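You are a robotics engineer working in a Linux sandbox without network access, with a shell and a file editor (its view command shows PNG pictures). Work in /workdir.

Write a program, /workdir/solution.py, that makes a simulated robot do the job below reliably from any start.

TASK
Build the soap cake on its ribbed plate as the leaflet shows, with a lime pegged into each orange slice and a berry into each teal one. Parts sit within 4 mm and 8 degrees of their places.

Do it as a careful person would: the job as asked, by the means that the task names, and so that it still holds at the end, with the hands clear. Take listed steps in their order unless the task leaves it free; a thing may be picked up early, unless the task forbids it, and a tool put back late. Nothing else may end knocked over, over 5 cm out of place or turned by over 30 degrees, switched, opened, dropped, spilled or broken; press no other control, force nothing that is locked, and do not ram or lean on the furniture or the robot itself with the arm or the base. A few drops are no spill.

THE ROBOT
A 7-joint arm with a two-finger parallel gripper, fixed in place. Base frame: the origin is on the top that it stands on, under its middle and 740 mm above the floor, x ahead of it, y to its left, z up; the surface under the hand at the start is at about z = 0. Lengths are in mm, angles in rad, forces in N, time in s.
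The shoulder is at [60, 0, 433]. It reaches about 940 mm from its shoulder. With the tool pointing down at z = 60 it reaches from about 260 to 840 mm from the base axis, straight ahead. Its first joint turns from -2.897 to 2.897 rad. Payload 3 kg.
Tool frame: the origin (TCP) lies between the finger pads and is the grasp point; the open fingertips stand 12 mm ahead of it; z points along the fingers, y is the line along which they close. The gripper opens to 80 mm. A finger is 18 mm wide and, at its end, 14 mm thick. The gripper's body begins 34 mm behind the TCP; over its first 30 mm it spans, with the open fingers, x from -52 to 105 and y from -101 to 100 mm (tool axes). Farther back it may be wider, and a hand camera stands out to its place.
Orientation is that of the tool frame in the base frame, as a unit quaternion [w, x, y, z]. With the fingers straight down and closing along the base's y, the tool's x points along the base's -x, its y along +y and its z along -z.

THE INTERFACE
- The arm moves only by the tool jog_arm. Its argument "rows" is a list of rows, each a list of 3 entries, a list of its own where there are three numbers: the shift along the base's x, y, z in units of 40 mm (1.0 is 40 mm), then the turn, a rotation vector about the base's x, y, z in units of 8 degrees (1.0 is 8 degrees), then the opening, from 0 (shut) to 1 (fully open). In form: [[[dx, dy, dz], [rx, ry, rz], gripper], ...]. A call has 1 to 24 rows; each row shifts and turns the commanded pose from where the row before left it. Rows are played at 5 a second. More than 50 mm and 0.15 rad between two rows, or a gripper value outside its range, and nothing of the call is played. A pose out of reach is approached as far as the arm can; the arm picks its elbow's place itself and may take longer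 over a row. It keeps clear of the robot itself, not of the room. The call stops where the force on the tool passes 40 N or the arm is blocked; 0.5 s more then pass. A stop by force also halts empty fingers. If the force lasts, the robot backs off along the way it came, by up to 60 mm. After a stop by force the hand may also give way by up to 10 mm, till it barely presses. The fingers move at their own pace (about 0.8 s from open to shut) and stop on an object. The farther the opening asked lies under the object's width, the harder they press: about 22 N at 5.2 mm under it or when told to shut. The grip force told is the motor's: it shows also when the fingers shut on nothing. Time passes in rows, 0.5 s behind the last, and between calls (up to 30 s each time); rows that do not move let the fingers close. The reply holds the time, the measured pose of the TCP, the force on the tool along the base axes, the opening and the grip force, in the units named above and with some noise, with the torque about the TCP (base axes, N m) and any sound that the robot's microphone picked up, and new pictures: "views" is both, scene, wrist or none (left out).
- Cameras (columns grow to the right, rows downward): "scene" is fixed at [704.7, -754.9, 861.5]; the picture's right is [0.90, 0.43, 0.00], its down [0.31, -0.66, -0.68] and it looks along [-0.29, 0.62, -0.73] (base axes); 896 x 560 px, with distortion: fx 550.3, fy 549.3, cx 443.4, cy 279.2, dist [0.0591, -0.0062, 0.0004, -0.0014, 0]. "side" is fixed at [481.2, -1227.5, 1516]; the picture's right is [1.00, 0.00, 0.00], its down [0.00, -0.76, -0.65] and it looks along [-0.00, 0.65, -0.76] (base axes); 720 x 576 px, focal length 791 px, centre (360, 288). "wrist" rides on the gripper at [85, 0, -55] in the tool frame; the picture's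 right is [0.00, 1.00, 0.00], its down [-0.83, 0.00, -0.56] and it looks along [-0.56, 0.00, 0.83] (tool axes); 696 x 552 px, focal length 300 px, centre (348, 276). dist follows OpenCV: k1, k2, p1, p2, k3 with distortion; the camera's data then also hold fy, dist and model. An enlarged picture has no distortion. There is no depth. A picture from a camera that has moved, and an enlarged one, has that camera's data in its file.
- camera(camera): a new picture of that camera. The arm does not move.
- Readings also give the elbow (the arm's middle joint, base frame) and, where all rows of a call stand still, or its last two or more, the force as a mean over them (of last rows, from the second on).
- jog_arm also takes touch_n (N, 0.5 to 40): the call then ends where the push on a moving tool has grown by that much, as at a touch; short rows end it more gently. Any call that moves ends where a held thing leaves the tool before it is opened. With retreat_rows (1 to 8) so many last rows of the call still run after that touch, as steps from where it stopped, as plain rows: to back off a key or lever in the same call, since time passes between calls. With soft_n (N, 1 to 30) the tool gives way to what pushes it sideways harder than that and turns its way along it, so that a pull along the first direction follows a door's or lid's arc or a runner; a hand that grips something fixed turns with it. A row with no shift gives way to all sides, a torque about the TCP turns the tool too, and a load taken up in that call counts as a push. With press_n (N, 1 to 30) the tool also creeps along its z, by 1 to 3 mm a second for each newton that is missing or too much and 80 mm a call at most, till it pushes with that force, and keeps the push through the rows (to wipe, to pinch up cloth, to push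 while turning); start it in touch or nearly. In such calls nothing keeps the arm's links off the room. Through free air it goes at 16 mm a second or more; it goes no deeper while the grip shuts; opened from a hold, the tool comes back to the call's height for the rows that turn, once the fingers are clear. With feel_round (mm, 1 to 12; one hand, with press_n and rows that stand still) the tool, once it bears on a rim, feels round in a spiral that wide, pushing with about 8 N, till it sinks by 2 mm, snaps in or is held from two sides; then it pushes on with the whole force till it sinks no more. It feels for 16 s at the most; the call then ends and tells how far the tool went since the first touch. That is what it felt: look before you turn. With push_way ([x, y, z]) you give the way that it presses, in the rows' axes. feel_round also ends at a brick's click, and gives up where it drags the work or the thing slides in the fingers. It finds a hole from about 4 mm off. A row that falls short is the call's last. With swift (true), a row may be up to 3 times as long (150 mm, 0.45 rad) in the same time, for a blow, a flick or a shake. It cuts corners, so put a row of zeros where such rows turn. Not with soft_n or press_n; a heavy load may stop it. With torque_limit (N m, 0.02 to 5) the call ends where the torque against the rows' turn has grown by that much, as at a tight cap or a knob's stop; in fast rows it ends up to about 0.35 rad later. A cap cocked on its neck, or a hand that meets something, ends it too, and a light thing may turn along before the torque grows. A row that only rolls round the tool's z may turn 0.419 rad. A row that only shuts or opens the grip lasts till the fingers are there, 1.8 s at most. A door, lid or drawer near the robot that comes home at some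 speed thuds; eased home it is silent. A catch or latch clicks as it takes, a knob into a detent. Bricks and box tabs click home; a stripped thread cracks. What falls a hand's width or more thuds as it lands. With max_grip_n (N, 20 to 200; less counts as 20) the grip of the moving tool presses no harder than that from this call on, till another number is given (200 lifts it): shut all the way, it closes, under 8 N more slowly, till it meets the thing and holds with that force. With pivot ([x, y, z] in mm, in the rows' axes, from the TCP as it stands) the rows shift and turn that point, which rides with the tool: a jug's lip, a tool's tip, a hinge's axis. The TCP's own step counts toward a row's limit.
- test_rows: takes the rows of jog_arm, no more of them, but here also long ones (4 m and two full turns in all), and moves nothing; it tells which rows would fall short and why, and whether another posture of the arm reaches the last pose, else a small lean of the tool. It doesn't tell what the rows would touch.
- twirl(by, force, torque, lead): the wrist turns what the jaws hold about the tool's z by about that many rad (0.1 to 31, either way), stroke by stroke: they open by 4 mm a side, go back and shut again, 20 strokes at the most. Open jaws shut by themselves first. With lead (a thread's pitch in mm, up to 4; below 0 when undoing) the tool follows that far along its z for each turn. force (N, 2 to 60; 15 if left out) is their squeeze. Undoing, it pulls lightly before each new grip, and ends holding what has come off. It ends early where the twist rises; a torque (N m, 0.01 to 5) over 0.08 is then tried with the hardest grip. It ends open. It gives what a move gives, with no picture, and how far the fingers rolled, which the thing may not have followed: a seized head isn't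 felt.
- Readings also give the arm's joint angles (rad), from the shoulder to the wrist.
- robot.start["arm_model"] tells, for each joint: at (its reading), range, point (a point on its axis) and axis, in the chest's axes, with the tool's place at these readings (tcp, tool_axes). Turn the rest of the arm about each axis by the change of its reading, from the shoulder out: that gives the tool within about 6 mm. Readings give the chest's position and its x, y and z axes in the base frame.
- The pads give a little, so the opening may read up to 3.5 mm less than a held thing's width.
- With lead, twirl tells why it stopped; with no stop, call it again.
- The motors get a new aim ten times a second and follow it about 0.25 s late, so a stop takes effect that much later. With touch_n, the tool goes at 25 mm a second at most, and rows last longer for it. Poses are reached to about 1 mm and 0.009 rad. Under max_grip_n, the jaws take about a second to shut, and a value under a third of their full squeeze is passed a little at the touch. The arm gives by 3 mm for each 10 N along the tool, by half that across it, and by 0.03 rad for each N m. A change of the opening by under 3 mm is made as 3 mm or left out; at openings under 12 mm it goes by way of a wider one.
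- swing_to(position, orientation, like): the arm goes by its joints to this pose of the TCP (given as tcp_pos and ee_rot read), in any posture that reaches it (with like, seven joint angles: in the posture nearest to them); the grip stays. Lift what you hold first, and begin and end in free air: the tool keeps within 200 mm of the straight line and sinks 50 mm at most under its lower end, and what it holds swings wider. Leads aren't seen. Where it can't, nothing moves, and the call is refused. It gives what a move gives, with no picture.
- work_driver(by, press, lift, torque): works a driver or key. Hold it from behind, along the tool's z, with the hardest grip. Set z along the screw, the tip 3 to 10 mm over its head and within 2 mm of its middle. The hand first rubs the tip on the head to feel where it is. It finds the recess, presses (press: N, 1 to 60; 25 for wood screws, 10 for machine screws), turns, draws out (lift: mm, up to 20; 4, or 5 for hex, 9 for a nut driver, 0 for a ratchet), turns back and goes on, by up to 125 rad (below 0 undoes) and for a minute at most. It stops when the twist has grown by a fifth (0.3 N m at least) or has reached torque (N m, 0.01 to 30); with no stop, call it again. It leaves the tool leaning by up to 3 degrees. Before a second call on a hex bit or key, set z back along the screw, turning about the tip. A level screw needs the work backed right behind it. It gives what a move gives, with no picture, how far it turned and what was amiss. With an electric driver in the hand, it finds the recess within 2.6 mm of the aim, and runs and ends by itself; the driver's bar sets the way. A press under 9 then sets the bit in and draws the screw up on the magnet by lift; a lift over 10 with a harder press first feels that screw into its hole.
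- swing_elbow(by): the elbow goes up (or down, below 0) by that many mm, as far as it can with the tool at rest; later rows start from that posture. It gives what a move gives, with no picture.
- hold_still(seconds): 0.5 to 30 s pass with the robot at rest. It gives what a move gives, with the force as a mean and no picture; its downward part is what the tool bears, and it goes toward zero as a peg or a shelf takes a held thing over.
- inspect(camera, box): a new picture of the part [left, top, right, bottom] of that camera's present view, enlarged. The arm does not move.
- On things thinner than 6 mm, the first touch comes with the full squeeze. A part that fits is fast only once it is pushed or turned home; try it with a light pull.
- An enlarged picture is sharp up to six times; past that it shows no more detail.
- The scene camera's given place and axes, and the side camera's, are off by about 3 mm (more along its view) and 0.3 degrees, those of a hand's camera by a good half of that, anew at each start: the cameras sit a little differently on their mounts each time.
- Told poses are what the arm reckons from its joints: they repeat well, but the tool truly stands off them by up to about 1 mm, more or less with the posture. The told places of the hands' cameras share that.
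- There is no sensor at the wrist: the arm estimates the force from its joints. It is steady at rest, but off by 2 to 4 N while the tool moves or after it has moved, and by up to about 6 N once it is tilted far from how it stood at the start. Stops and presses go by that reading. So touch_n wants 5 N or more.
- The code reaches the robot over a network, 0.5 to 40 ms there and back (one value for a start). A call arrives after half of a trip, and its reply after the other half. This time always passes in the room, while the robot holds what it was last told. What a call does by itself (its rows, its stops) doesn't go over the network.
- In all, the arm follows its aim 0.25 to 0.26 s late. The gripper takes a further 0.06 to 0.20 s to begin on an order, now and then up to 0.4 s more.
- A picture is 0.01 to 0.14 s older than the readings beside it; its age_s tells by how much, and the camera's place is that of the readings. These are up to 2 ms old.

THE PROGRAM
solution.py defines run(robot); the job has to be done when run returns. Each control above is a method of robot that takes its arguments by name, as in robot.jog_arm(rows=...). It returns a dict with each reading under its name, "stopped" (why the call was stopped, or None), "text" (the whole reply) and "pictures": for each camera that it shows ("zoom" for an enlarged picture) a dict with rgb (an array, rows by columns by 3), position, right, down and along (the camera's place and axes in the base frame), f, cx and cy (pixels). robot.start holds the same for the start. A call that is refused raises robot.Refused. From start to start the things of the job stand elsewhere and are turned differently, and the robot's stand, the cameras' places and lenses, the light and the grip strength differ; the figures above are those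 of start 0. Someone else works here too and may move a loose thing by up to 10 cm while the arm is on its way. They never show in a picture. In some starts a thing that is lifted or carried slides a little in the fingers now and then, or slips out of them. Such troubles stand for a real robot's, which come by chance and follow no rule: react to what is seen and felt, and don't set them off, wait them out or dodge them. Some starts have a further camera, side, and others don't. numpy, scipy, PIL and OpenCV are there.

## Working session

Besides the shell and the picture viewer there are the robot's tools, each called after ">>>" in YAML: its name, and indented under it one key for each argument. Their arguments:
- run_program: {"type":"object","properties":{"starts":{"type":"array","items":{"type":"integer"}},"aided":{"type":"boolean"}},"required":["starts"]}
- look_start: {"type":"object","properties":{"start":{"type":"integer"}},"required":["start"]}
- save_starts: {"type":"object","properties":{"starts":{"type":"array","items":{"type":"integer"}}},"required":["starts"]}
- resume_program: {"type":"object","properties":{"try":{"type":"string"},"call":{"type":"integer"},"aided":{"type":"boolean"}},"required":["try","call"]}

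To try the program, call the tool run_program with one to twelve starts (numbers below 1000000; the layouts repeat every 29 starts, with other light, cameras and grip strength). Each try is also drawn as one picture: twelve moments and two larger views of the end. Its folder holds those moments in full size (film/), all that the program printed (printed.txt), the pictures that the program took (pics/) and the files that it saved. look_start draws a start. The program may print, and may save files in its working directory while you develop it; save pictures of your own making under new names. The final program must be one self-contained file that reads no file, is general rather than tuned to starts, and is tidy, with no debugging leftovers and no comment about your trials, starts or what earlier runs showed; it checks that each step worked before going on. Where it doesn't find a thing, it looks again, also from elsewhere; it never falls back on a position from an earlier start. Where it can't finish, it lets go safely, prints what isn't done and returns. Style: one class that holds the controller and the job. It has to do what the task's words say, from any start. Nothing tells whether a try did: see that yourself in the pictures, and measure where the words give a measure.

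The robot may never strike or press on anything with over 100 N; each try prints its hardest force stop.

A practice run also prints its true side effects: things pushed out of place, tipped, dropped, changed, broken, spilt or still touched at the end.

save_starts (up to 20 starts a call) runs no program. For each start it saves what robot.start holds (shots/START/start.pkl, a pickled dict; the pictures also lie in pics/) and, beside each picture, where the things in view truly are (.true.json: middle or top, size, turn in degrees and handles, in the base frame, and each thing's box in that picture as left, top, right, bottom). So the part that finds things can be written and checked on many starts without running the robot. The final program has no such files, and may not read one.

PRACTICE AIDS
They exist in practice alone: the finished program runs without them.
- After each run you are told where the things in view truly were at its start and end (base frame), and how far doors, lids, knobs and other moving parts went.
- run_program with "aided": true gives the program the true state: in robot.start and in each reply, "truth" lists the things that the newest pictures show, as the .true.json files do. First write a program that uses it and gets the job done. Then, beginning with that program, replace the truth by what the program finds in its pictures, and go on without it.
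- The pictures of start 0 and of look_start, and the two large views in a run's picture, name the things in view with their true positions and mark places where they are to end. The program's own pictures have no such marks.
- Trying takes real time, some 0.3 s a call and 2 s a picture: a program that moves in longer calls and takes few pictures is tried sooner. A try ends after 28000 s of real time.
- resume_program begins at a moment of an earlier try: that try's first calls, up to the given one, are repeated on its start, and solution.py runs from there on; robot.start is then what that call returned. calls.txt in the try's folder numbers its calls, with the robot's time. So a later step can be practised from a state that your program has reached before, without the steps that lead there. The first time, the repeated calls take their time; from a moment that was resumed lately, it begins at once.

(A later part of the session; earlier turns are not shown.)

```bash
cd /workdir; wc -l src/*.py; cat src/1_base.py
```

```text
  273 src/1_base.py
  424 src/2_vision.py
  126 src/3_plan.py
  218 src/4_grasp.py
  246 src/5_robot.py
  288 src/6_job.py
    3 src/9_run.py
 1578 total
"""Builds the soap cake: slices round the plate, the core in the middle, limes, berries and cream pegged on top.

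The hand camera finds every part by fitting its known shape to coloured outlines. Grasps and moves are
planned against a height map of the table. Lengths are in mm, angles in rad, poses are 4 x 4 matrices.
"""
from contextlib import suppress
from itertools import chain, islice
from types import SimpleNamespace as Record

import cv2
import numpy as np
from scipy.optimize import least_squares
from scipy.spatial import ConvexHull
from scipy.spatial.transform import Rotation

X, Y, Z = np.eye(3)
DEG = np.pi / 180


# ---------------------------------------------------------------- geometry

def shift(vector):
    """Pose (or stack of poses) that only moves."""
    vector = np.asarray(vector, float)
    result = np.tile(np.eye(4), vector.shape[:-1] + (1, 1))
    result[..., :3, 3] = vector
    return result


def turn(axis, angle=1.0):
    """Pose (or stack of poses) that only turns."""
    vector = np.asarray(angle, float)[..., None] * axis
    result = np.tile(np.eye(4), vector.shape[:-1] + (1, 1))
    result[..., :3, :3] = Rotation.from_rotvec(vector.reshape(-1, 3)).as_matrix().reshape(vector.shape + (3,))
    return result


def frame(x, y, z, origin):
    result = shift(origin)
    u, _, v = np.linalg.svd(np.array([x, y, z], float).T)
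    result[:3, :3] = u @ v
    return result


def carry(pose, points):
    """Points given in a pose's axes, in the axes that the pose is given in."""
    points = np.asarray(points, float)
    if points.ndim == 1:
        return pose[..., :3, :3] @ points + pose[..., :3, 3]
    return points @ np.swapaxes(pose[..., :3, :3], -1, -2) + pose[..., None, :3, 3]


def turn_between(start, end):
    return Rotation.from_matrix(end[:3, :3] @ start[:3, :3].T).as_rotvec()


def tilt(pose):
    return np.arccos(np.clip(pose[..., 2, 2], -1, 1))


def length(vector):
    return np.linalg.norm(vector, axis=-1)


def unit(vector):
    return vector / (length(vector)[..., None] + 1e-12)


def steps(count):
    return np.arange(count) * 2 * np.pi / count


def ring(radius, z, count):
    return np.c_[radius * np.cos(steps(count)), radius * np.sin(steps(count)), np.full(count, z)]


def lathe(profile, count=24):
    return np.concatenate([ring(radius, z, count) for radius, z in profile])


def lattice(*axes):
    return np.stack(np.meshgrid(*axes, indexing="ij"), -1).reshape(-1, len(axes)).astype(float)


def skin(box, spacing):
    """Points on the faces of a box, given as its ranges along x, y and z."""
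    points = lattice(*[np.linspace(low, high, int(np.ceil((high - low) / spacing)) + 1) for low, high in box])
    return points[(np.isclose(points, points.min(0)) | np.isclose(points, points.max(0))).any(1)]


# ---------------------------------------------------------------- the things

MAT_SIZE, MAT_TOP = (836, 330), 9.0
BOARD_SIZE, BOARD_TOP = (205, 162), 25.0
PLATE_FLOOR, RIB_TOP = 25.0, 27.7
SLICE_HEIGHT, SLICE_RADIUS, SLICE_HOLE = 40.0, 56.0, 2.6
CORE_HEIGHT, CORE_RADIUS = 57.7, 27.15
PEG_LENGTH, HOLE_RADIUS = 12.0, 3.7
RECIPE = ("orange", "teal", "core", "lime", "berry", "cream")
SLICES, TOPPINGS, ROUND = ("orange", "teal"), ("lime", "berry", "cream"), ("core", "berry", "cream")


def slice_shape():
    angles = np.linspace(-1, 1, 9) * np.arcsin(29.5 / 80.5)
    rim = np.r_[[[-26.4, -10.05], [-26.4, 10.05]], np.c_[80.5 * np.cos(angles) - 54.25, 80.5 * np.sin(angles)]]
    return [np.concatenate([np.c_[rim, np.full(len(rim), z)] for z in (0.2, SLICE_HEIGHT - 0.2)])]


def lime_shape():
    a = np.linspace(0, np.pi, 21)
    faces = [np.c_[side * (0.1 + 6.35 * np.sin(a) ** 1.16), 23.05 * np.cos(a), 12.6 + height * np.sin(a)]
             for side, height in ((-1, 19.05), (0, 19.65), (1, 19.05))]
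    return [np.concatenate(faces), lathe([(7.2, 12.4), (7.2, 14.3)], 16), peg_shape(2.75)]


def peg_shape(radius):
    return lathe([(radius - 0.8, 0.1), (radius, 1.3), (radius, 13)], 12)


# A shape is a list of convex pieces. Its origin is under its middle; a slice's x points to its wide end.
SHAPES = {
    "orange": slice_shape(),
    "teal": slice_shape(),
    "core": [lathe([(CORE_RADIUS, 0.2), (CORE_RADIUS, CORE_HEIGHT - 0.2)], 48)],
    "lime": lime_shape(),
    "berry": [lathe([(4.7, 11.6), (7.4, 13.1), (9.6, 15.6), (9.9, 19.6), (9.9, 24.1), (9.2, 28.1), (5.5, 33.1)]),
              peg_shape(2.5)],
    "cream": [lathe([(13.3, 12), (15.3, 14), (16.5, 17), (16.4, 21), (12.7, 29), (0.5, 43)]), peg_shape(2.7)],
    "plate": [lathe([(93.8, 27.1), (93.8, 29.3)], 64)],
}
CORNERS = {kind: np.concatenate(pieces) for kind, pieces in SHAPES.items()}
MIDDLE = {kind: (points.min(0) + points.max(0)) / 2 for kind, points in CORNERS.items()}
REACH = {kind: length(CORNERS[kind] - MIDDLE[kind]).max() for kind in SHAPES}
HOLES = {"orange": (SLICE_HOLE, 0, SLICE_HEIGHT), "teal": (SLICE_HOLE, 0, SLICE_HEIGHT), "core": (0, 0, CORE_HEIGHT)}
# The ways in which a kind can rest on a flat top, upright first.
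SLICE_RESTS = [np.eye(4), turn(Y, 90 * DEG), turn(Y, -90 * DEG), turn(X, 90 * DEG) @ turn(Z, 22.5 * DEG)]
RESTS = {
    "orange": SLICE_RESTS,
    "teal": SLICE_RESTS,
    "core": [np.eye(4), turn(Y, 90 * DEG)],
    "lime": [np.eye(4), turn(Y, 92 * DEG), turn(Y, 125 * DEG), turn(Y, np.pi)],
    "berry": [np.eye(4), turn(Y, 65 * DEG), turn(Y, 90 * DEG), turn(Y, np.pi)],
    "cream": [np.eye(4), turn(Y, 48 * DEG), turn(Y, 128 * DEG)],
}
# Hue from and to (degrees), saturation from and to, least brightness; after white balance.
COLOURS = {
    "orange": (24, 42, 0.57, 1.1, 0.12),
    "teal": (158, 186, 0.36, 1.1, 0.07),
    "core": (325, 372, 0.17, 0.46, 0.2),
    "lime": (88, 148, 0.27, 1.1, 0.1),
    "berry": (335, 370, 0.47, 1.1, 0.08),
    "cream": (15, 75, 0.08, 0.34, 0.15),
    "wood": (24, 44, 0.24, 0.57, 0.2),
    "plate": (0, 360, -1, 0.15, 0.5),
}


def middle(kind, pose):
    return carry(pose, MIDDLE[kind])


def turned_in_place(kind, pose, vector):
    return shift(middle(kind, pose)) @ turn(vector) @ shift(-middle(kind, pose)) @ pose


def distance_between(kind, one, other):
    """The farthest that any point of a part moves from one pose to the other."""
    return length(carry(one, CORNERS[kind]) - carry(other, CORNERS[kind])).max()


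# ---------------------------------------------------------------- the robot

SHOULDER = np.array([60.0, 0, 433])
LIMITS = np.array([[-2.862, 2.862], [-1.727, 1.727], [-2.862, 2.862], [0.105, 3.036],
                   [-2.862, 2.862], [-0.575, 3.124], [-3.647, 2.076]])
# The robot stands on a slab that overhangs its foot.
STAND_BOXES = np.array([((-197, 148), (-128, 215), (65, 98)), ((-182, 133), (-113, 200), (0, 65))])
BODY_GAP = 11
PAD_MIDDLE = 3.5 * Z
# Boxes in the tool frame; a finger's y counts from its pad's face.
FINGER_BOXES = (((-9, 9), (0, 14), (-5, 12)), ((-10, 10), (3, 20), (-13, -5)), ((-10.5, 10.5), (7, 26), (-34, -13)))
BODY_BOXES = (((-19, 19), (-102, 102), (-50, -34)), ((-27, 27), (-102, 102), (-105, -50)),
              ((-52, -20), (-16, 16), (-80, -42)), ((76, 108), (-13, 13), (-79, -46)),
              ((25, 80), (-8, 8), (-98, -64)), ((-42, 42), (-88, 105), (-160, -105)))
FINGER_SKIN = np.concatenate([skin(box, 4.5) for box in FINGER_BOXES])
BODY_SKIN = np.concatenate([skin(box, 14) for box in BODY_BOXES])
BOWL = lathe([(np.cos(a), -np.sin(a)) for a in np.arange(0, 91, 15) * DEG], 20)


def finger_points(opening, stride=1):
    one = FINGER_SKIN[::stride] + Y * np.asarray(opening)[..., None, None] / 2
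    return np.concatenate([one, one * [1, -1, 1]], -2)


def upright_axes(tool):
    """Axes with z up and y along the line on which the fingers close."""
    return frame(np.cross(tool[:3, 1], Z), tool[:3, 1], Z, (0, 0, 0))


def hand_points(width, load):
    """The hand and the points of its load, in the tool frame."""
    return np.concatenate([BODY_SKIN, finger_points(width, 3), np.reshape(load, (-1, 3))])


def arm_frames(joints):
    """The frames of the elbow, the wrist and the tool at these joint angles."""
    q = np.moveaxis(np.asarray(joints, float), -1, 0)
    elbow = shift(SHOULDER) @ turn(Z, q[0]) @ turn(Y, q[1]) @ turn(Z, q[2]) @ shift([82.5, 0, 316]) @ turn(Y, q[3])
    wrist = elbow @ shift([-82.5, 0, 384]) @ turn(Z, q[4]) @ turn(Y, q[5])
    return elbow, wrist, wrist @ shift([-88, 0, 207]) @ turn(Z, q[6])


def arm_points(joints):
    """The undersides of balls that wrap the forearm and the wrist."""
    elbow, wrist, _ = arm_frames(joints)
    balls = [(carry(wrist, centre), radius) for centre, radius in
             (((0, 0, 0), 62), ((0, 75, 0), 55), ((0, -75, 0), 55), ((-88, 0, 0), 58), ((-88, 0, 50), 50))]
    balls += [(carry(elbow, (-82.5, 0, z)), 85) for z in (60, 170, 280)]
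    return np.concatenate([centre[..., None, :] + radius * BOWL for centre, radius in balls], -2)


def column_distance(points):
    return np.hypot(length(points[..., :2] - SHOULDER[:2]), np.maximum(points[..., 2] - SHOULDER[2], 0))


def body_room(points):
    """How far, up to 50 mm, the nearest of the points (the last axis but one) lies from the robot's own body."""
    room, near = np.full(points.shape[:-1], 50.0), points[..., 0] < STAND_BOXES[0, 0, 1] + 50
    points = points[near]
    room[near] = np.min([column_distance(points) - np.interp(points[:, 2], (115, 150), (78, 68))]
                        + [length(points - np.clip(points, *box.T)) for box in STAND_BOXES], 0)
    return np.minimum(room.min(-1), 50)


def arm_is_free(joints):
    """Whether a posture keeps the arm off the stand and its wrist well away from the column."""
    cheeks = carry(arm_frames(joints)[1], [(0, 75, 0), (0, -75, 0)])
    return (column_distance(cheeks).min(-1) > 200) & (body_room(arm_points(joints)) > BODY_GAP)


def postures(tool):
    """Joint angles that reach a tool pose, for many settings of the last joint."""
    q7 = np.linspace(LIMITS[6, 0], LIMITS[6, 1], 300)
    wrist = tool @ turn(Z, -q7) @ shift([88, 0, -207])
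    span = np.einsum("nji,nj->ni", wrist[:, :3, :3], wrist[:, :3, 3] - SHOULDER)
    upper, lower = np.hypot(82.5, 316), np.hypot(82.5, 384)
    bend = ((span ** 2).sum(1) - upper ** 2 - lower ** 2) / (2 * upper * lower)
    q4 = np.arccos(np.clip(bend, -1, 1)) + np.arctan2(82.5, 316) + np.arctan2(82.5, 384)
    across, along = 82.5 * np.cos(q4) - 316 * np.sin(q4) - 82.5, 82.5 * np.sin(q4) + 316 * np.cos(q4) + 384
    sine = -span[:, 1] / across
    valid = (np.abs(bend) < 0.9995) & (np.abs(sine) < 1)
    if not valid.any():
        return np.empty((0, 7))
    q7, wrist, span, q4, across, along, sine = (a[valid] for a in (q7, wrist, span, q4, across, along, sine))
    found = []
    for q5 in (np.arcsin(sine), np.copysign(np.pi, sine) - np.arcsin(sine)):
        q6 = np.arctan2(across * np.cos(q5), along) - np.arctan2(span[:, 0], span[:, 2])
        q6 = (q6 + 1.8) % (2 * np.pi) - 1.8
        top = wrist @ turn(Y, -q6) @ turn(Z, -q5) @ turn(Y, -q4)
        for side in (1, -1):
            found.append(np.c_[np.arctan2(side * top[:, 1, 2], side * top[:, 0, 2]), side * tilt(top),
                               np.arctan2(side * top[:, 2, 1], -side * top[:, 2, 0]), q4, q5, q6, q7])
    found = np.concatenate(found)
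    return found[((found > LIMITS[:, 0] + 0.04) & (found < LIMITS[:, 1] - 0.04)).all(1)]


def awkwardness(joints):
    """Low for postures with the elbow up, the wrist unflipped and every joint away from its limits."""
    room = np.minimum(joints - LIMITS[:, 0], LIMITS[:, 1] - joints)
    return (0.5 * joints[..., 2] ** 2 + 0.15 * joints[..., 4] ** 2 + 20 * (np.maximum(0, 0.3 - room) ** 2).sum(-1)
            + 8 * np.maximum(0, 0.9 - joints[..., 3]) ** 2)
```

```bash
cd /workdir; cat src/3_plan.py src/4_grasp.py
```

```text
def blank_ground(centre, level):
    """A flat height map, a cell to the mm."""
    half = 750 if level == 0 else 1000
    return Record(origin=np.round(centre[:2]) - half, height=np.full((2 * half,) * 2, level, np.float32), grown={})


def slab(size, top):
    return lattice((-size[0] / 2, size[0] / 2), (-size[1] / 2, size[1] / 2), (0, top))


def leaflet_pieces(views):
    """The leaflet's plane (positive in front), and pieces that wrap it and bar the wall behind it."""
    points = find_leaflet(views)
    if len(points) < 25:
        raise RuntimeError("the leaflet is not to be seen")
    centre = points.mean(0)
    normal = np.linalg.svd(points - centre, full_matrices=False)[2][2]
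    normal = normal * np.sign(normal[2])
    across, front = unit(np.cross(Z, normal)), unit(normal * [1, 1, 0])
    slope = normal[2] / (normal @ front)
    foot = frame(front, across, Z, centre * [1, 1, 0] + front * slope * centre[2])
    low, high = np.percentile((points - centre) @ across, (0.5, 99.5))
    offsets, contrast = np.arange(high - LEAFLET_HALF + 15, low + LEAFLET_HALF - 15), 0
    for view in views:
        for side in (1, -1):
            edge = lattice([0], offsets + side * LEAFLET_HALF, np.arange(20, 220, 5))
            edge[:, 0] = -slope * edge[:, 2]
            inner, outer = (project(view, carry(foot, edge + Y * side * step))[0] for step in (-4, 4))
            pixels = np.array([inner, outer])
            shown = (in_picture(view, pixels) * sample(uncovered(view), pixels)).min(0)
            contrast -= (np.clip(np.diff(sample(brightness(view), pixels), axis=0)[0], -0.2, 0.2) * shown)
    foot = foot @ shift(Y * offsets[contrast.reshape(len(offsets), -1).sum(1).argmax()] if len(offsets) else 0 * Y)
    back = -slope * LEAFLET_TOP
    sheet = [[x, y, z] for x, z in ((3, 0), (back + 3, LEAFLET_TOP), (back - 30, LEAFLET_TOP), (back - 30, 0))
             for y in (-LEAFLET_HALF - 6, LEAFLET_HALF + 6)]
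    wall = lattice((back - 260, back - 60), (-900, 900), (0, 900))
    return np.r_[normal, -normal @ centre], [carry(foot, sheet), carry(foot, wall)]


def in_sight(ground, place, eye):
    """Whether nothing but the thing at a place stands between it and an eye."""
    ray = place + np.arange(45, 250, 3)[:, None] * unit(eye - place)
    return min(headroom(ground, ray, 1), body_room(ray)) > 8


def worth_a_view(spot, eye, ground):
    way = unit(eye - spot.place)
    return (length(eye - spot.place) < 480 and way[2] > 0.5 and len(spot.views) < 4 and in_sight(ground, spot.place, eye)
            and all(way @ unit(view.camera[:3, 3] - spot.place) < np.cos(14 * DEG) for view in spot.views))


def well_seen(spot):
    ways = np.array([unit(view.camera[:3, 3] - spot.place) for view in spot.views])
    return len(ways) > 2 and (ways @ ways.T).min() < np.cos(30 * DEG)


# ---------------------------------------------------------------- planning

GRIP_FORCE = 25
LEAFLET_HALF, LEAFLET_TOP = 210, 275
TRAVEL_FLOOR, TRAVEL_GAP, TRAVEL_MARGIN = 75.0, 14.0, 12
FINGER_GAP, HOVER, TABLE_DROP = 1.0, 48.0, 3.0
SLANTS = (0, 0.25, 0.6, 1.2)
TOUCH_FORCE, EMPTY_WIDTH = 8, 4
MOST_STEPS, MOST_SETBACKS = 200, 14
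# Offsets at which a part is tried in its seat: slices and the core, then toppings.
NUDGES = ([(0, 0), (0.8, 1.0), (0.8, -1.0), (-1.0, 0), (0.5, 0)],
          [(0, 0), (2, 0), (-2, 0), (0, 2), (0, -2), (4, 0), (-4, 0)])


def cake_slots(plate):
    """The eighteen places of the cake; a topping's place is the hole of its base."""
    slots = [Record(kind=SLICES[index % 2], base=None,
                    pose=plate @ turn(Z, angle) @ shift([SLICE_RADIUS, 0, PLATE_FLOOR]))
             for index, angle in enumerate(steps(8))]
    slots.append(Record(kind="core", base=None, pose=plate @ shift(Z * PLATE_FLOOR)))
    topping = {"orange": "lime", "teal": "berry", "core": "cream"}
    return slots + [Record(kind=topping[base.kind], base=base,
                           pose=base.pose @ shift(HOLES[base.kind] - Z * PEG_LENGTH) @ turn(Z, np.pi / 2))
                    for base in slots]


def best_posture(ground, tool, near, stickiness=0.03):
    """An easy posture for a tool pose, like a given one, that keeps the arm off the height map; or None."""
    options = postures(tool)
    order = np.argsort(awkwardness(options) + stickiness * ((options - near) ** 2).sum(1))
    options = options[order[:120:6]]
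    if len(options):
        clear = (headroom(ground, arm_points(options), TRAVEL_MARGIN) > 8) & arm_is_free(options)
        if clear.any():
            return options[clear.argmax()]
    return None


def way_is_clear(ground, start, goal, points):
    """Whether a swing keeps hand, load and arm over the height map; its ends may be tighter than its middle."""
    joints = np.linspace(start, goal, int(np.abs(goal - start).max() / 0.03) + 7)
    points = carry(arm_frames(joints)[2], points)
    room = np.min([headroom(ground, points, TRAVEL_MARGIN), body_room(points) - BODY_GAP,
                   headroom(ground, arm_points(joints), TRAVEL_MARGIN) + 10], 0)
    return room.min() > min(4, room[0] - 2, room[-1] - 2) and arm_is_free(joints[3:-3]).all()


def clear_ways(ground, start, goal, points):
    """Lists of postures that lead clear from one to another: straight, or by way of raised ones."""
    def raised(joints, z):
        tool = arm_frames(joints)[2]
        lifted = best_posture(ground, shift(Z * max(z - tool[2, 3], 0)) @ tool, joints, 3.0)
        return joints if lifted is None else lifted

    def homed(joints):
        place = arm_frames(joints)[2][:3, 3] - SHOULDER
        return np.array([np.arctan2(place[1], place[0]), -0.2, 0, 2.4, 0, 0.94, joints[6]])

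    def candidates():
        yield [goal]
        for z in (200, 300, 400):
            ends = [raised(start, z), raised(goal, z)]
            yield from ([ends[0], goal], [ends[1], goal], ends + [goal])
        yield [raised(start, 300), homed(start), homed(goal), raised(goal, 300), goal]

    for way in candidates():
        if all(way_is_clear(ground, a, b, points) for a, b in zip([start] + way, way)):
            yield way


# ---------------------------------------------------------------- planning grasps

def pinches(kind):
    """Lines along which a kind can be pinched: their middle, direction, width and cost."""
    if kind in SLICES:
        lines = [((0, 0), X, 52.7, 0), ((20.7, 0), Y, 59, 1),
                 ((10.3, 4.3), (0.382, 0.924, 0), 54.5, 0.6), ((10.3, -4.3), (0.382, -0.924, 0), 54.5, 0.6)]
        levels = ((24.5, 0), (31, 0.2), (34.5, 0.5), (12, 0.6))
        return [((*place, z), axis, width, cost + extra) for place, axis, width, cost in lines
                for z, extra in levels] + [((4, 0, 20), Z, 39.6, 0.3)]
    if kind == "lime":
        return [((0, 0, 28.5), X, 12.9, 0), ((0, 0, 16), Y, 46.1, 1), ((0, 0, 16), Z, 32.2, 1)]
    heights, width = {"core": ((51.7, 29), 54.3), "berry": ((22.5,), 19.8), "cream": ((19,), 32)}[kind]
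    lines = [((0, 0, z), axis, width, 0) for z in heights for axis in ring(1, 0, 20)[:10]]
    return lines + [((0, 0, 16.5), Z, 33, 1.5)] * (kind == "berry")


def grasp_table(kind, entries):
    """From (tool poses in a part's frame, width, costs): the part's poses in the tool frame, widths and costs."""
    tools, widths, costs = (np.concatenate(column) for column in zip(*[
        (poses, np.full(len(poses), width), costs) for poses, width, costs in entries]))
    holds = np.linalg.inv(np.concatenate([tools, tools @ turn(Z, np.pi)]))
    clear_of_body = (holds[:, 2, :3] @ CORNERS[kind].T).min(1) + holds[:, 2, 3] > -28
    return holds[clear_of_body], np.tile(widths, 2)[clear_of_body], np.tile(costs, 2)[clear_of_body]


def true_grasps(kind):
    """Grasps along a kind's pinch lines, from every side and with various spots of the pads."""
    spots = lattice((-5, -2.5, 0, 2.5, 5), [0], (0, 3.5, 6, 9))
    spots = spots[(spots[:, 2] > 8) | (spots[:, 0] % 5 == 0)]
    turns = (turn(Y, steps(48))[:, None] @ shift(-spots)).reshape(-1, 4, 4)
    for centre, axis, width, cost in pinches(kind):
        axis = unit(np.array(axis))
        along = X if axis[2] else -Z
        yield (frame(np.cross(axis, along), axis, along, centre) @ turns, width,
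               np.tile(cost + (length(spots - PAD_MIDDLE) / 7) ** 2, 48))


def rough_grasps(kind, pose):
    """Level pinches of a part as it lies that do not squeeze it out, though it may turn in them."""
    stride, around = int(REACH[kind] / 12) + 2, lattice(np.arange(-13, 14), np.arange(-13, 14), [0]).reshape(27, 27, 3)
    for axis in ring(1, 0, 36)[:18]:
        axes = np.linalg.inv(pose) @ frame(np.cross(Z, axis), Z, axis, middle(kind, pose))
        sides = [Record(origin=np.full(2, -60), height=np.full((121, 121), -99, np.float32)) for _ in range(2)]
        for piece in SHAPES[kind]:
            for side, mirror in zip(sides, (1, -1)):
                paint(side, carry(np.linalg.inv(axes), piece) * [1, 1, mirror])
        front, back = (side.height.max() for side in sides)
        for tool in turn(Z, np.arange(-60, 61, 7.5) * DEG) @ frame(X, Z, -Y, (0, 0, 0)):
            pad = (np.abs(around @ tool[:3, :3]).max(-1) < 8.6).astype(np.uint8)
            width = sum(cv2.dilate(side.height, pad) for side in sides)
            # How fast the width between the pads falls off round a place tells the wedge that they hold there.
            wedge = (width - cv2.erode(width, cv2.getStructuringElement(cv2.MORPH_ELLIPSE, (5, 5)))) / 4
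            cells = stride * np.argwhere((width[::stride, ::stride] > 8) & (wedge[::stride, ::stride] < 1.0))
            places = np.c_[cells - 60, np.full(len(cells), (front - back) / 2)]
            costs = 8 * wedge[tuple(cells.T)] ** 2 + 3 * (length(places[:, :2]) / REACH[kind]) ** 2
            yield axes @ shift(places) @ tool @ shift(-PAD_MIDDLE), front + back, costs


GRASPS = {kind: grasp_table(kind, true_grasps(kind)) for kind in RECIPE}


def hand_room(ground, tools, opening, margin, stride=1):
    """How far the hand stays over the height map; its body keeps farther off than its fingers."""
    fingers, body = carry(tools, finger_points(opening, stride)), carry(tools, BODY_SKIN[::2 * stride - 1])
    room = np.minimum(headroom(ground, fingers, margin), headroom(ground, body, margin + 5) - 1)
    return np.where(np.minimum(body_room(fingers), body_room(body)) > BODY_GAP, room, -np.inf)


def lean_cost(tools):
    """Grows as the hand leans, most where one finger or the camera gets low."""
    lean, slant, camera_dip = np.pi - tilt(tools), np.abs(tools[..., 2, 1]), np.maximum(-tools[..., 2, 0], 0)
    cost = (lean / (45 * DEG)) ** 2 + (slant / 0.3) ** 2 + 0.6 * camera_dip
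    return np.where((lean < 66 * DEG) & (slant < 0.43), cost, np.inf)


def rough_costs(maps, tools, widths, drop):
    """Quick costs of hand poses, infinite for those that are plainly blocked or out of reach."""
    span = carry(tools, -207 * Z) - SHOULDER
    axial = (span * tools[:, :3, 2]).sum(1)
    stretch = np.hypot(axial, np.sqrt(length(span) ** 2 - axial ** 2) - 88)
    facing = (unit(span * [1, 1, 0]) * tools[:, :3, 0]).sum(1)
    costs = lean_cost(tools) + (np.maximum(stretch - 675, 0) / 22) ** 2 + 0.05 * (1 + facing)
    costs[stretch > 714] = np.inf
    misgivings = sum(np.maximum(4 - length(carry(tools, 40 * np.eye(3)) - carry(failed, 40 * np.eye(3))).max(1) / 5, 0)
                     for failed in maps.failed)
    costs += np.where(misgivings < 7, misgivings, np.inf)
    hopeful = np.flatnonzero(np.isfinite(costs))
    widths = np.broadcast_to(widths, costs.shape)[hopeful]
    room = hand_room(maps.low, tools[hopeful], widths + 6, 2, 7)
    costs[hopeful[room < FINGER_GAP - drop]] = np.inf
    return costs


def way_out(maps, tool, opening, load, slants):
    """The shift from a pose to a hover over it: straight up or, beside the stand, slanting away. None if blocked."""
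    points = hand_points(opening, load)
    lift = max(HOVER, TRAVEL_GAP - headroom(maps.high, carry(tool, points), TRAVEL_MARGIN))
    aside = unit(np.cross(tool[:3, 1], Z))
    for slant in slants:
        way = lift * (Z + slant * aside * np.sign(aside @ (tool[:3, 3] - SHOULDER)))
        path = carry(shift(np.linspace(0.1, 1, 8)[:, None] * way) @ tool, points)
        if body_room(path).min() > BODY_GAP and (not slant or headroom(maps.low, path, 3).min() > FINGER_GAP
                                                 and headroom(maps.high, path[-1], TRAVEL_MARGIN) > 4):
            return way
    return None


def approach(maps, tool, width, load, drop, slants=(0,)):
    """How the hand comes down to a pose, or to within a drop of it; None if it cannot."""
    options = []
    for cost, margin, gap in ((0, 7, 26), (0.15, 6, 14), (0.5, 4, 10), (1.0, 2, 8)):
        opening = min(width + gap, 80)
        raised = max(FINGER_GAP - hand_room(maps.low, tool, np.array([width, opening]), margin).min(), 0)
        # A slanted pair of fingers needs a wider opening to pass the part.
        needed = 6 + 2 * (12 - load[:, 2].min()) * abs(tool[2, 1] / tool[2, 2])
        if raised <= drop and opening - width >= needed:
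            options.append((cost + 0.15 * raised, opening, raised))
    if not options:
        return None
    cost, opening, raised = min(options)
    tool = shift(Z * raised) @ tool
    joints = best_posture(maps.low, tool, maps.near)
    way = None if joints is None else way_out(maps, tool, opening, load, slants)
    hover = None if way is None else best_posture(maps.high, shift(way) @ tool, joints, 3.0)
    if hover is None or np.abs(hover - joints).max() > 0.7:
        return None
    return Record(tool=tool, opening=opening, raised=raised, way=way, hover=hover,
                  cost=cost + 0.5 * awkwardness(joints) + length(way[:2]) / way[2])


def best_delivery(maps, kind, hold, width, goals, drop):
    """The cheapest approach that brings a held part to one of the goals, or None."""
    tools, load, best = goals @ np.linalg.inv(hold), carry(hold, CORNERS[kind]), None
    costs = rough_costs(maps, tools, width, drop)
    for index in np.argsort(costs)[:min(24, np.isfinite(costs).sum())]:
        if best and costs[index] > best.cost - 0.1:
            break
        option = approach(maps, tools[index], width, load, drop)
        if option and (best is None or option.cost + costs[index] < best.cost):
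            best = option
            best.cost, best.goal = option.cost + costs[index], goals[index]
    return best


def best_pick(maps, kind, pose, goals, drop, rough=False):
    """The cheapest approach to a part with a grasp that can also bring it to one of the goals, or None."""
    if not len(goals):
        return None
    holds, widths, costs = grasp_table(kind, rough_grasps(kind, pose)) if rough else GRASPS[kind]
    tools = pose @ np.linalg.inv(holds)
    later = lean_cost(goals[0] @ np.linalg.inv(holds))
    usable = np.isfinite(later + lean_cost(tools))
    holds, widths, tools, later = holds[usable], widths[usable], tools[usable], later[usable]
    costs = costs[usable] + rough_costs(maps, tools, widths, 0)
    best, patience = None, 400
    for index in np.argsort(costs + later)[:np.isfinite(costs).sum()]:
        patience -= 1 if best is None else 10
        if patience < 0 or best and costs[index] + later[index] > best.cost - 0.3:
            break
        pick = approach(maps, tools[index], widths[index], carry(holds[index], CORNERS[kind]), 0, SLANTS)
        delivery = pick and best_delivery(maps, kind, holds[index], widths[index], goals, drop)
        if delivery and (best is None or costs[index] + pick.cost + delivery.cost < best.cost):
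            best = Record(**{**vars(pick), "cost": costs[index] + pick.cost + delivery.cost},
                          hold=holds[index], width=widths[index], goals=goals, drop=drop, rough=rough)
    return best


def free_spots(ground):
    """A few places on the mat, within easy reach and with the most room round them."""
    level = ground.height[::5, ::5]
    places = ground.origin + 5 * np.moveaxis(np.indices(level.shape), 0, -1)
    flat, room = (5 * cv2.distanceTransform(mask.astype(np.uint8), cv2.DIST_L2, 5)
                  for mask in (level == MAT_TOP, level <= MAT_TOP))
    score = np.minimum(room, 130) - 0.5 * np.maximum(np.abs(length(places - SHOULDER[:2]) - 470) - 100, 0)
    score[flat < 42] = -np.inf
    spots = []
    while len(spots) < 3 and np.isfinite(score.max()):
        spots.append(np.r_[places.reshape(-1, 2)[score.argmax()], MAT_TOP])
        score[length(places - spots[-1][:2]) < 70] = -np.inf
    return np.array(spots).reshape(-1, 3)


def resting_poses(kind, rest, spots):
    """Poses of a part that rests in a given way on one of the spots, with several headings."""
    lying = rest @ shift(-MIDDLE[kind])
    lying = shift(-Z * carry(lying, CORNERS[kind])[:, 2].min()) @ lying
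    return (shift(spots)[:, None] @ turn(Z, steps(8)) @ lying).reshape(-1, 4, 4)


def table_goals(maps, kind, most_tilt):
    """Sets of poses for laying a part on the mat, the most upright first; a lying one may be let go at a lean."""
    spots = free_spots(maps.low)
    rests = [turn(Y, lean * DEG * np.sign(rest[0, 2])) @ rest for rest in RESTS[kind]
             for lean in ((0, 12, 24) if abs(rest[0, 2]) > 0.5 else (0,))]
    for rest in sorted(rests, key=tilt):
        for roll in steps(10 if kind in ROUND and tilt(rest) > 0 else 2 if kind == "lime" else 1):
            if tilt(rest) < most_tilt:
                yield resting_poses(kind, rest @ turn(Z, roll), spots), TABLE_DROP


def variants(kind, pose):
    """The poses in which a part looks the same as in the given one."""
    return pose @ turn(Z, steps(36 if kind in ROUND else 2 if kind == "lime" else 1))


def sits_in(part, slot):
    return (part.kind == slot.kind and length(middle(part.kind, part.pose) - middle(slot.kind, slot.pose)) < 3
            and tilt(part.pose) < 6 * DEG
            and (variants(slot.kind, slot.pose)[:, :3, 0] @ part.pose[:3, 0]).max() > np.cos(6 * DEG))


def is_vacant(ground, slot):
    body = SHAPES[slot.kind][0]
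    inner = np.concatenate([body * [share, share, 1] for share in (0.1, 0.35, 0.6, 0.8)])
    return headroom(ground, carry(slot.pose, inner), 0) > -6
```

```bash
cd /workdir; cat src/5_robot.py
```

```text
# ---------------------------------------------------------------- the controller

class CakeBuilder:
    """Drives the arm and does the job. A RuntimeError is a setback: the step is given up and planned anew."""

    def __init__(self, robot):
        self.robot, self.reading = robot, robot.start
        self.command = 80.0
        self.gains, self.correction = 1.0, np.eye(4)
        self.mount = np.linalg.inv(self.tool) @ make_view(robot.start["pictures"]["wrist"]).told
        self.plate = self.mat = self.leaflet = self.furniture = self.load = None
        self.parts, self.slots, self.failed = [], [], []
        self.searches, self.inspected = 0, set()

    # ------------------------------------------------------------ moving

    @property
    def tool(self):
        w, x, y, z = self.reading["ee_rot"]
        return frame(*Rotation.from_quat([x, y, z, w]).as_matrix().T, self.reading["tcp_pos"])

    @property
    def joints(self):
        return np.array(self.reading["joint angles"])

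    def rest(self, seconds=0.5):
        self.reading = self.robot.hold_still(seconds=seconds)

        self.command = float(np.clip(opening, 0, 80))
        self.reading = self.robot.jog_arm(rows=[[[0, 0, 0], [0, 0, 0], self.command / 80]], max_grip_n=GRIP_FORCE)

    def rows_to(self, goal, step):
        move, twist = goal[:3, 3] - self.tool[:3, 3], turn_between(self.tool, goal)
        count = int(np.ceil(max(length(move) / step, length(twist) / 0.1, 1)))
        return [[(move / count / 40).tolist(), (twist / count / (8 * DEG)).tolist(), self.command / 80]] * count

    def glide(self, goal, step=30.0, **guard):
        """Moves straight to a pose by so many mm a row. False if the move was stopped on the way."""
        rows = self.rows_to(goal, step)
        for first in range(0, len(rows), 24):
            self.reading = self.robot.jog_arm(rows=rows[first:first + 24], **guard)
            if self.reading["stopped"]:
                return False
        return True

    def swing(self, joints):
        """Goes to a posture in short stretches, so that the arm keeps to the way that was checked."""
        start = self.joints
        count = int(np.ceil(max((np.abs(joints - start) / [1, 1, 1, 1, 1.3, 1.3, 2]).max(), 0.1)))
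        for waypoint in np.linspace(start, joints, count + 1)[1:]:
            tool = arm_frames(waypoint)[2]
            x, y, z, w = Rotation.from_matrix(tool[:3, :3]).as_quat()
            self.reading = self.robot.swing_to(position=tool[:3, 3].tolist(), orientation=[w, x, y, z],
                                               like=waypoint.tolist())
            if self.reading["stopped"]:
                raise RuntimeError(self.reading["stopped"])

    def ground(self, without=None):
        """Height map of the furniture and the known parts."""
        ground = Record(origin=self.furniture.origin, height=self.furniture.height.copy(), grown={})
        for part in self.parts:
            if part is not without:
                for piece in SHAPES[part.kind]:
                    paint(ground, carry(part.pose, piece))
        return ground

    def airspace(self):
        """Height map that the travelling arm stays over: it also clears the stand and parts not yet found."""
        ground = self.ground()
        np.maximum(ground.height, TRAVEL_FLOOR, out=ground.height)
        paint(ground, lattice(*STAND_BOXES[0]))
        return ground

    def carried_points(self):
        return hand_points(self.reading["width"], carry(self.load.hold, CORNERS[self.load.kind]) if self.load else [])

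    def travel(self, joints):
        """Rises clear of everything on the table, then swings to a posture by a way that stays clear."""
        ground, points = self.airspace(), self.carried_points()
        lift = TRAVEL_GAP - headroom(ground, carry(self.tool, points), TRAVEL_MARGIN)
        if lift > 3 and not self.glide(shift(Z * min(lift, 300)) @ self.tool) and self.load:
            raise RuntimeError(self.reading["stopped"])
        for refusals in range(5):
            for way in islice(clear_ways(ground, self.joints, joints, points), refusals, refusals + 1):
                with suppress(self.robot.Refused):
                    for waypoint in way:
                        self.swing(waypoint)
                    return
        raise RuntimeError("no clear way for the arm")

    # ------------------------------------------------------------ looking

    def view_of(self, reply, name):
        view = make_view(reply["pictures"][name], self.gains)
        view.camera, view.tool = view.told @ self.correction, view.told @ np.linalg.inv(self.mount)
        view.opening = self.reading["width"]
        return view

    def look(self):
        return self.view_of(self.robot.camera(camera="wrist"), "wrist")

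    def zoom(self, place, half):
        """An enlarged view of so many mm round a place, or None if the place is out of the picture."""
        wrist = self.robot.start["pictures"]["wrist"]
        size = np.array(wrist["rgb"].shape[1::-1])
        local = carry(np.linalg.inv(self.tool @ self.mount @ self.correction), place)
        pixel = local[:2] / max(local[2], 1) * wrist["f"] + [wrist["cx"], wrist["cy"]]
        if (pixel < 12).any() or (pixel > size - 12).any():
            return None
        reach = np.clip(wrist["f"] * half * length(local) / local[2] ** 2 / size[1], 1 / 12, 1 / 2) * size
        pixel = np.clip(pixel, reach, size - reach)
        box = np.r_[pixel - reach, pixel + reach].astype(int).tolist()
        return self.view_of(self.robot.inspect(camera="wrist", box=box), "zoom")

    def tour(self, target, count, distance, elevations=(45, 60, 75), spread=0.7):
        """Brings the camera to rest at up to count places round a target, spread apart, yielding at each."""
        ground, sight = self.airspace(), self.ground()
        azimuth, elevation, lean = lattice(steps(16), np.array(elevations) * DEG, (-0.3, 0, 0.3)).T
        cameras = (shift(target) @ turn(Z, azimuth) @ turn(Y, np.pi / 2 - elevation) @ shift(Z * distance)
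                   @ turn(Y, -lean) @ turn(X, np.pi) @ turn(Z, np.pi / 2))
        tools, ways = cameras @ np.linalg.inv(self.mount), unit(cameras[:, :3, 3] - target)
        costs = 0.5 * (np.pi - tilt(tools)) + 0.3 * np.abs(lean)
        costs += [0 if in_sight(sight, target, eye) else 3 for eye in cameras[:, :3, 3]]
        costs[headroom(ground, carry(tools, self.carried_points()[::3]), TRAVEL_MARGIN) < 2 * TRAVEL_GAP] = np.inf
        apart, failures = np.full(len(tools), spread), 0
        while count and failures < 4:
            turning = np.arccos(np.clip(((tools[:, :3, :3] * self.tool[:3, :3]).sum((1, 2)) - 1) / 2, -1, 1))
            total = costs - 3 * apart + 0.1 * turning + length(tools[:, :3, 3] - self.tool[:3, 3]) / 2000
            best = total.argmin()
            if not np.isfinite(total[best]):
                return
            costs[best], joints = np.inf, best_posture(ground, tools[best], self.joints)
            if joints is None or awkwardness(joints) > 2.5:
                continue
            try:
                self.travel(joints)
            except RuntimeError:
                failures += 1
                continue
            self.rest()
            yield
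            apart, count = np.minimum(apart, np.arccos(np.clip(ways @ ways[best], -1, 1))), count - 1

    # ------------------------------------------------------------ surveying the table

    def locate_plate(self):
        """The plate's rough place, from the fixed cameras and the hand's, which looks round if need be."""
        views = [make_view(picture) for picture in self.robot.start["pictures"].values()]
        self.furniture = blank_ground((0, 0), LEAFLET_TOP)
        centre = find_plate(views)
        for bearing in (0, 1, -1, 2, -2):
            if centre is None:
                for _ in self.tour(carry(turn(Z, bearing), 420 * X), 1, 480, (80,)):
                    centre = find_plate(views + [self.look()])
        if centre is None:
            raise RuntimeError("the plate is not to be seen")
        return centre

    def survey(self):
        """Finds the furniture, calibrates the hand camera on the plate and lays out the cake's places."""
        centre = self.locate_plate()
        wide, close = [], []
        for _ in self.tour(centre + Z * RIB_TOP, 4, 460, (68, 75), 0.6):
            wide.append(self.look())
            close.append(self.zoom(centre + Z * RIB_TOP, 130))
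        centre = find_plate(wide) if len(wide) > 1 else None
        if centre is None:
            raise RuntimeError("the hand camera does not find the plate")
        self.gains = 205 / plate_colour(close, centre)
        for view in wide + close:
            view.image = np.minimum(view.image * self.gains, 255).astype(np.uint8)
        self.correction, centre = calibrate(close, centre)
        self.map_furniture(wide, centre)
        close += [self.zoom(centre + Z * RIB_TOP, 110) for _ in self.tour(centre + Z * RIB_TOP, 3, 230, (55, 70), 1.1)]
        self.correction, centre = calibrate(close, centre)
        self.map_furniture(wide, centre)
        heading = rib_heading(close, centre)
        along_mat = np.arctan2(self.mat[1, 0], self.mat[0, 0])
        self.plate = shift(centre) @ turn(Z, heading + np.pi / 4 * np.round((along_mat - heading) / (np.pi / 4)))
        self.slots = cake_slots(self.plate)
        self.study(self.new_spots(wide, 0))

    def map_furniture(self, views, centre):
        """Puts the mat, the board, the plate, the leaflet and the wall behind it on the height map."""
        for view in views:
            view.camera = view.told @ self.correction
        dark = top_view(views, [-brightness(view) for view in views], centre, 560, 2, MAT_TOP)
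        self.mat = find_rectangle(dark, MAT_SIZE, centre, 72)
        wood = top_view(views, [colour_mask(view, "wood") for view in views], centre, 560, 2, BOARD_TOP)
        on_mat = (np.abs(carry(np.linalg.inv(self.mat), wood.plane)[..., :2]) < np.array(MAT_SIZE) / 2).all(-1)
        thickest = cv2.GaussianBlur(wood.value * on_mat, (0, 0), 25).argmax()
        board = find_rectangle(wood, BOARD_SIZE, wood.plane.reshape(-1, 3)[thickest] * [1, 1, 0], 48)
        self.leaflet, sheet = leaflet_pieces(views)
        self.furniture = blank_ground(centre, 0)
        for piece in sheet + [carry(self.mat, slab(MAT_SIZE, MAT_TOP)), carry(board, slab(BOARD_SIZE, BOARD_TOP))]:
            paint(self.furniture, piece)
        paint(self.furniture, centre + SHAPES["plate"][0])

    def known(self, kind):
        return [part for part in self.parts if part.kind == kind]

    def missing(self, kind):
        return sum(slot.kind == kind for slot in self.slots) - len(self.known(kind))

    def forget(self, part):
        self.parts = [other for other in self.parts if other is not part]

    def new_spots(self, views, spare):
        """Patches of the missing parts' colours that no known part accounts for."""
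        spots = []
        for kind in filter(self.missing, RECIPE):
            places = find_spots([blanked(view, self.known(kind)) for view in views], kind, self.plate[:3, 3])
            places = [place for place in places if length(place - SHOULDER) < 1000 and self.leaflet @ [*place, 1] > 4]
            spots += [Record(kind=kind, place=place, views=[]) for place in places[:self.missing(kind) + spare]]
        return spots

    def study(self, spots):
        """Takes enlarged views of spots from several sides and adds the parts recognised there."""
        pending = list(spots)
        while pending:
            first = min(pending, key=lambda spot: sum(min(length(spot.place - s.place), 250) for s in pending))
            sight = self.ground()
            for _ in self.tour(first.place, 3, 300):
                eye = (self.tool @ self.mount)[:3, 3]
                for spot in pending:
                    if spot is first or worth_a_view(spot, eye, sight):
                        view = self.zoom(spot.place, REACH[spot.kind] + 25)
                        if view and not behind_hand(view, spot.place + skin([(-15, 15)] * 3, 15)).any():
                            spot.views.append(view)
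            pending = [spot for spot in pending if spot is not first and not well_seen(spot)]
        for spot in spots:
            if len(spot.views) > 1 and self.missing(spot.kind):
                views = [blanked(view, self.known(spot.kind)) for view in spot.views]
                pose, support = recognise(views, spot.kind, spot.place)
                if support > 0.45:
                    self.parts.append(Record(kind=spot.kind, pose=pose))

    def search(self, place):
        """Looks round a place, from three sides, for the parts that are missing."""
        elevations = ((62, 76), (48, 62), (70, 85))[self.searches % 3]
        self.searches += 1
        views = [self.look() for _ in self.tour(place * [1, 1, 0] + 25 * Z, 3, 400, elevations, 0.6)]
        if len(views) > 1:
            self.study(self.new_spots(views, 1))
```

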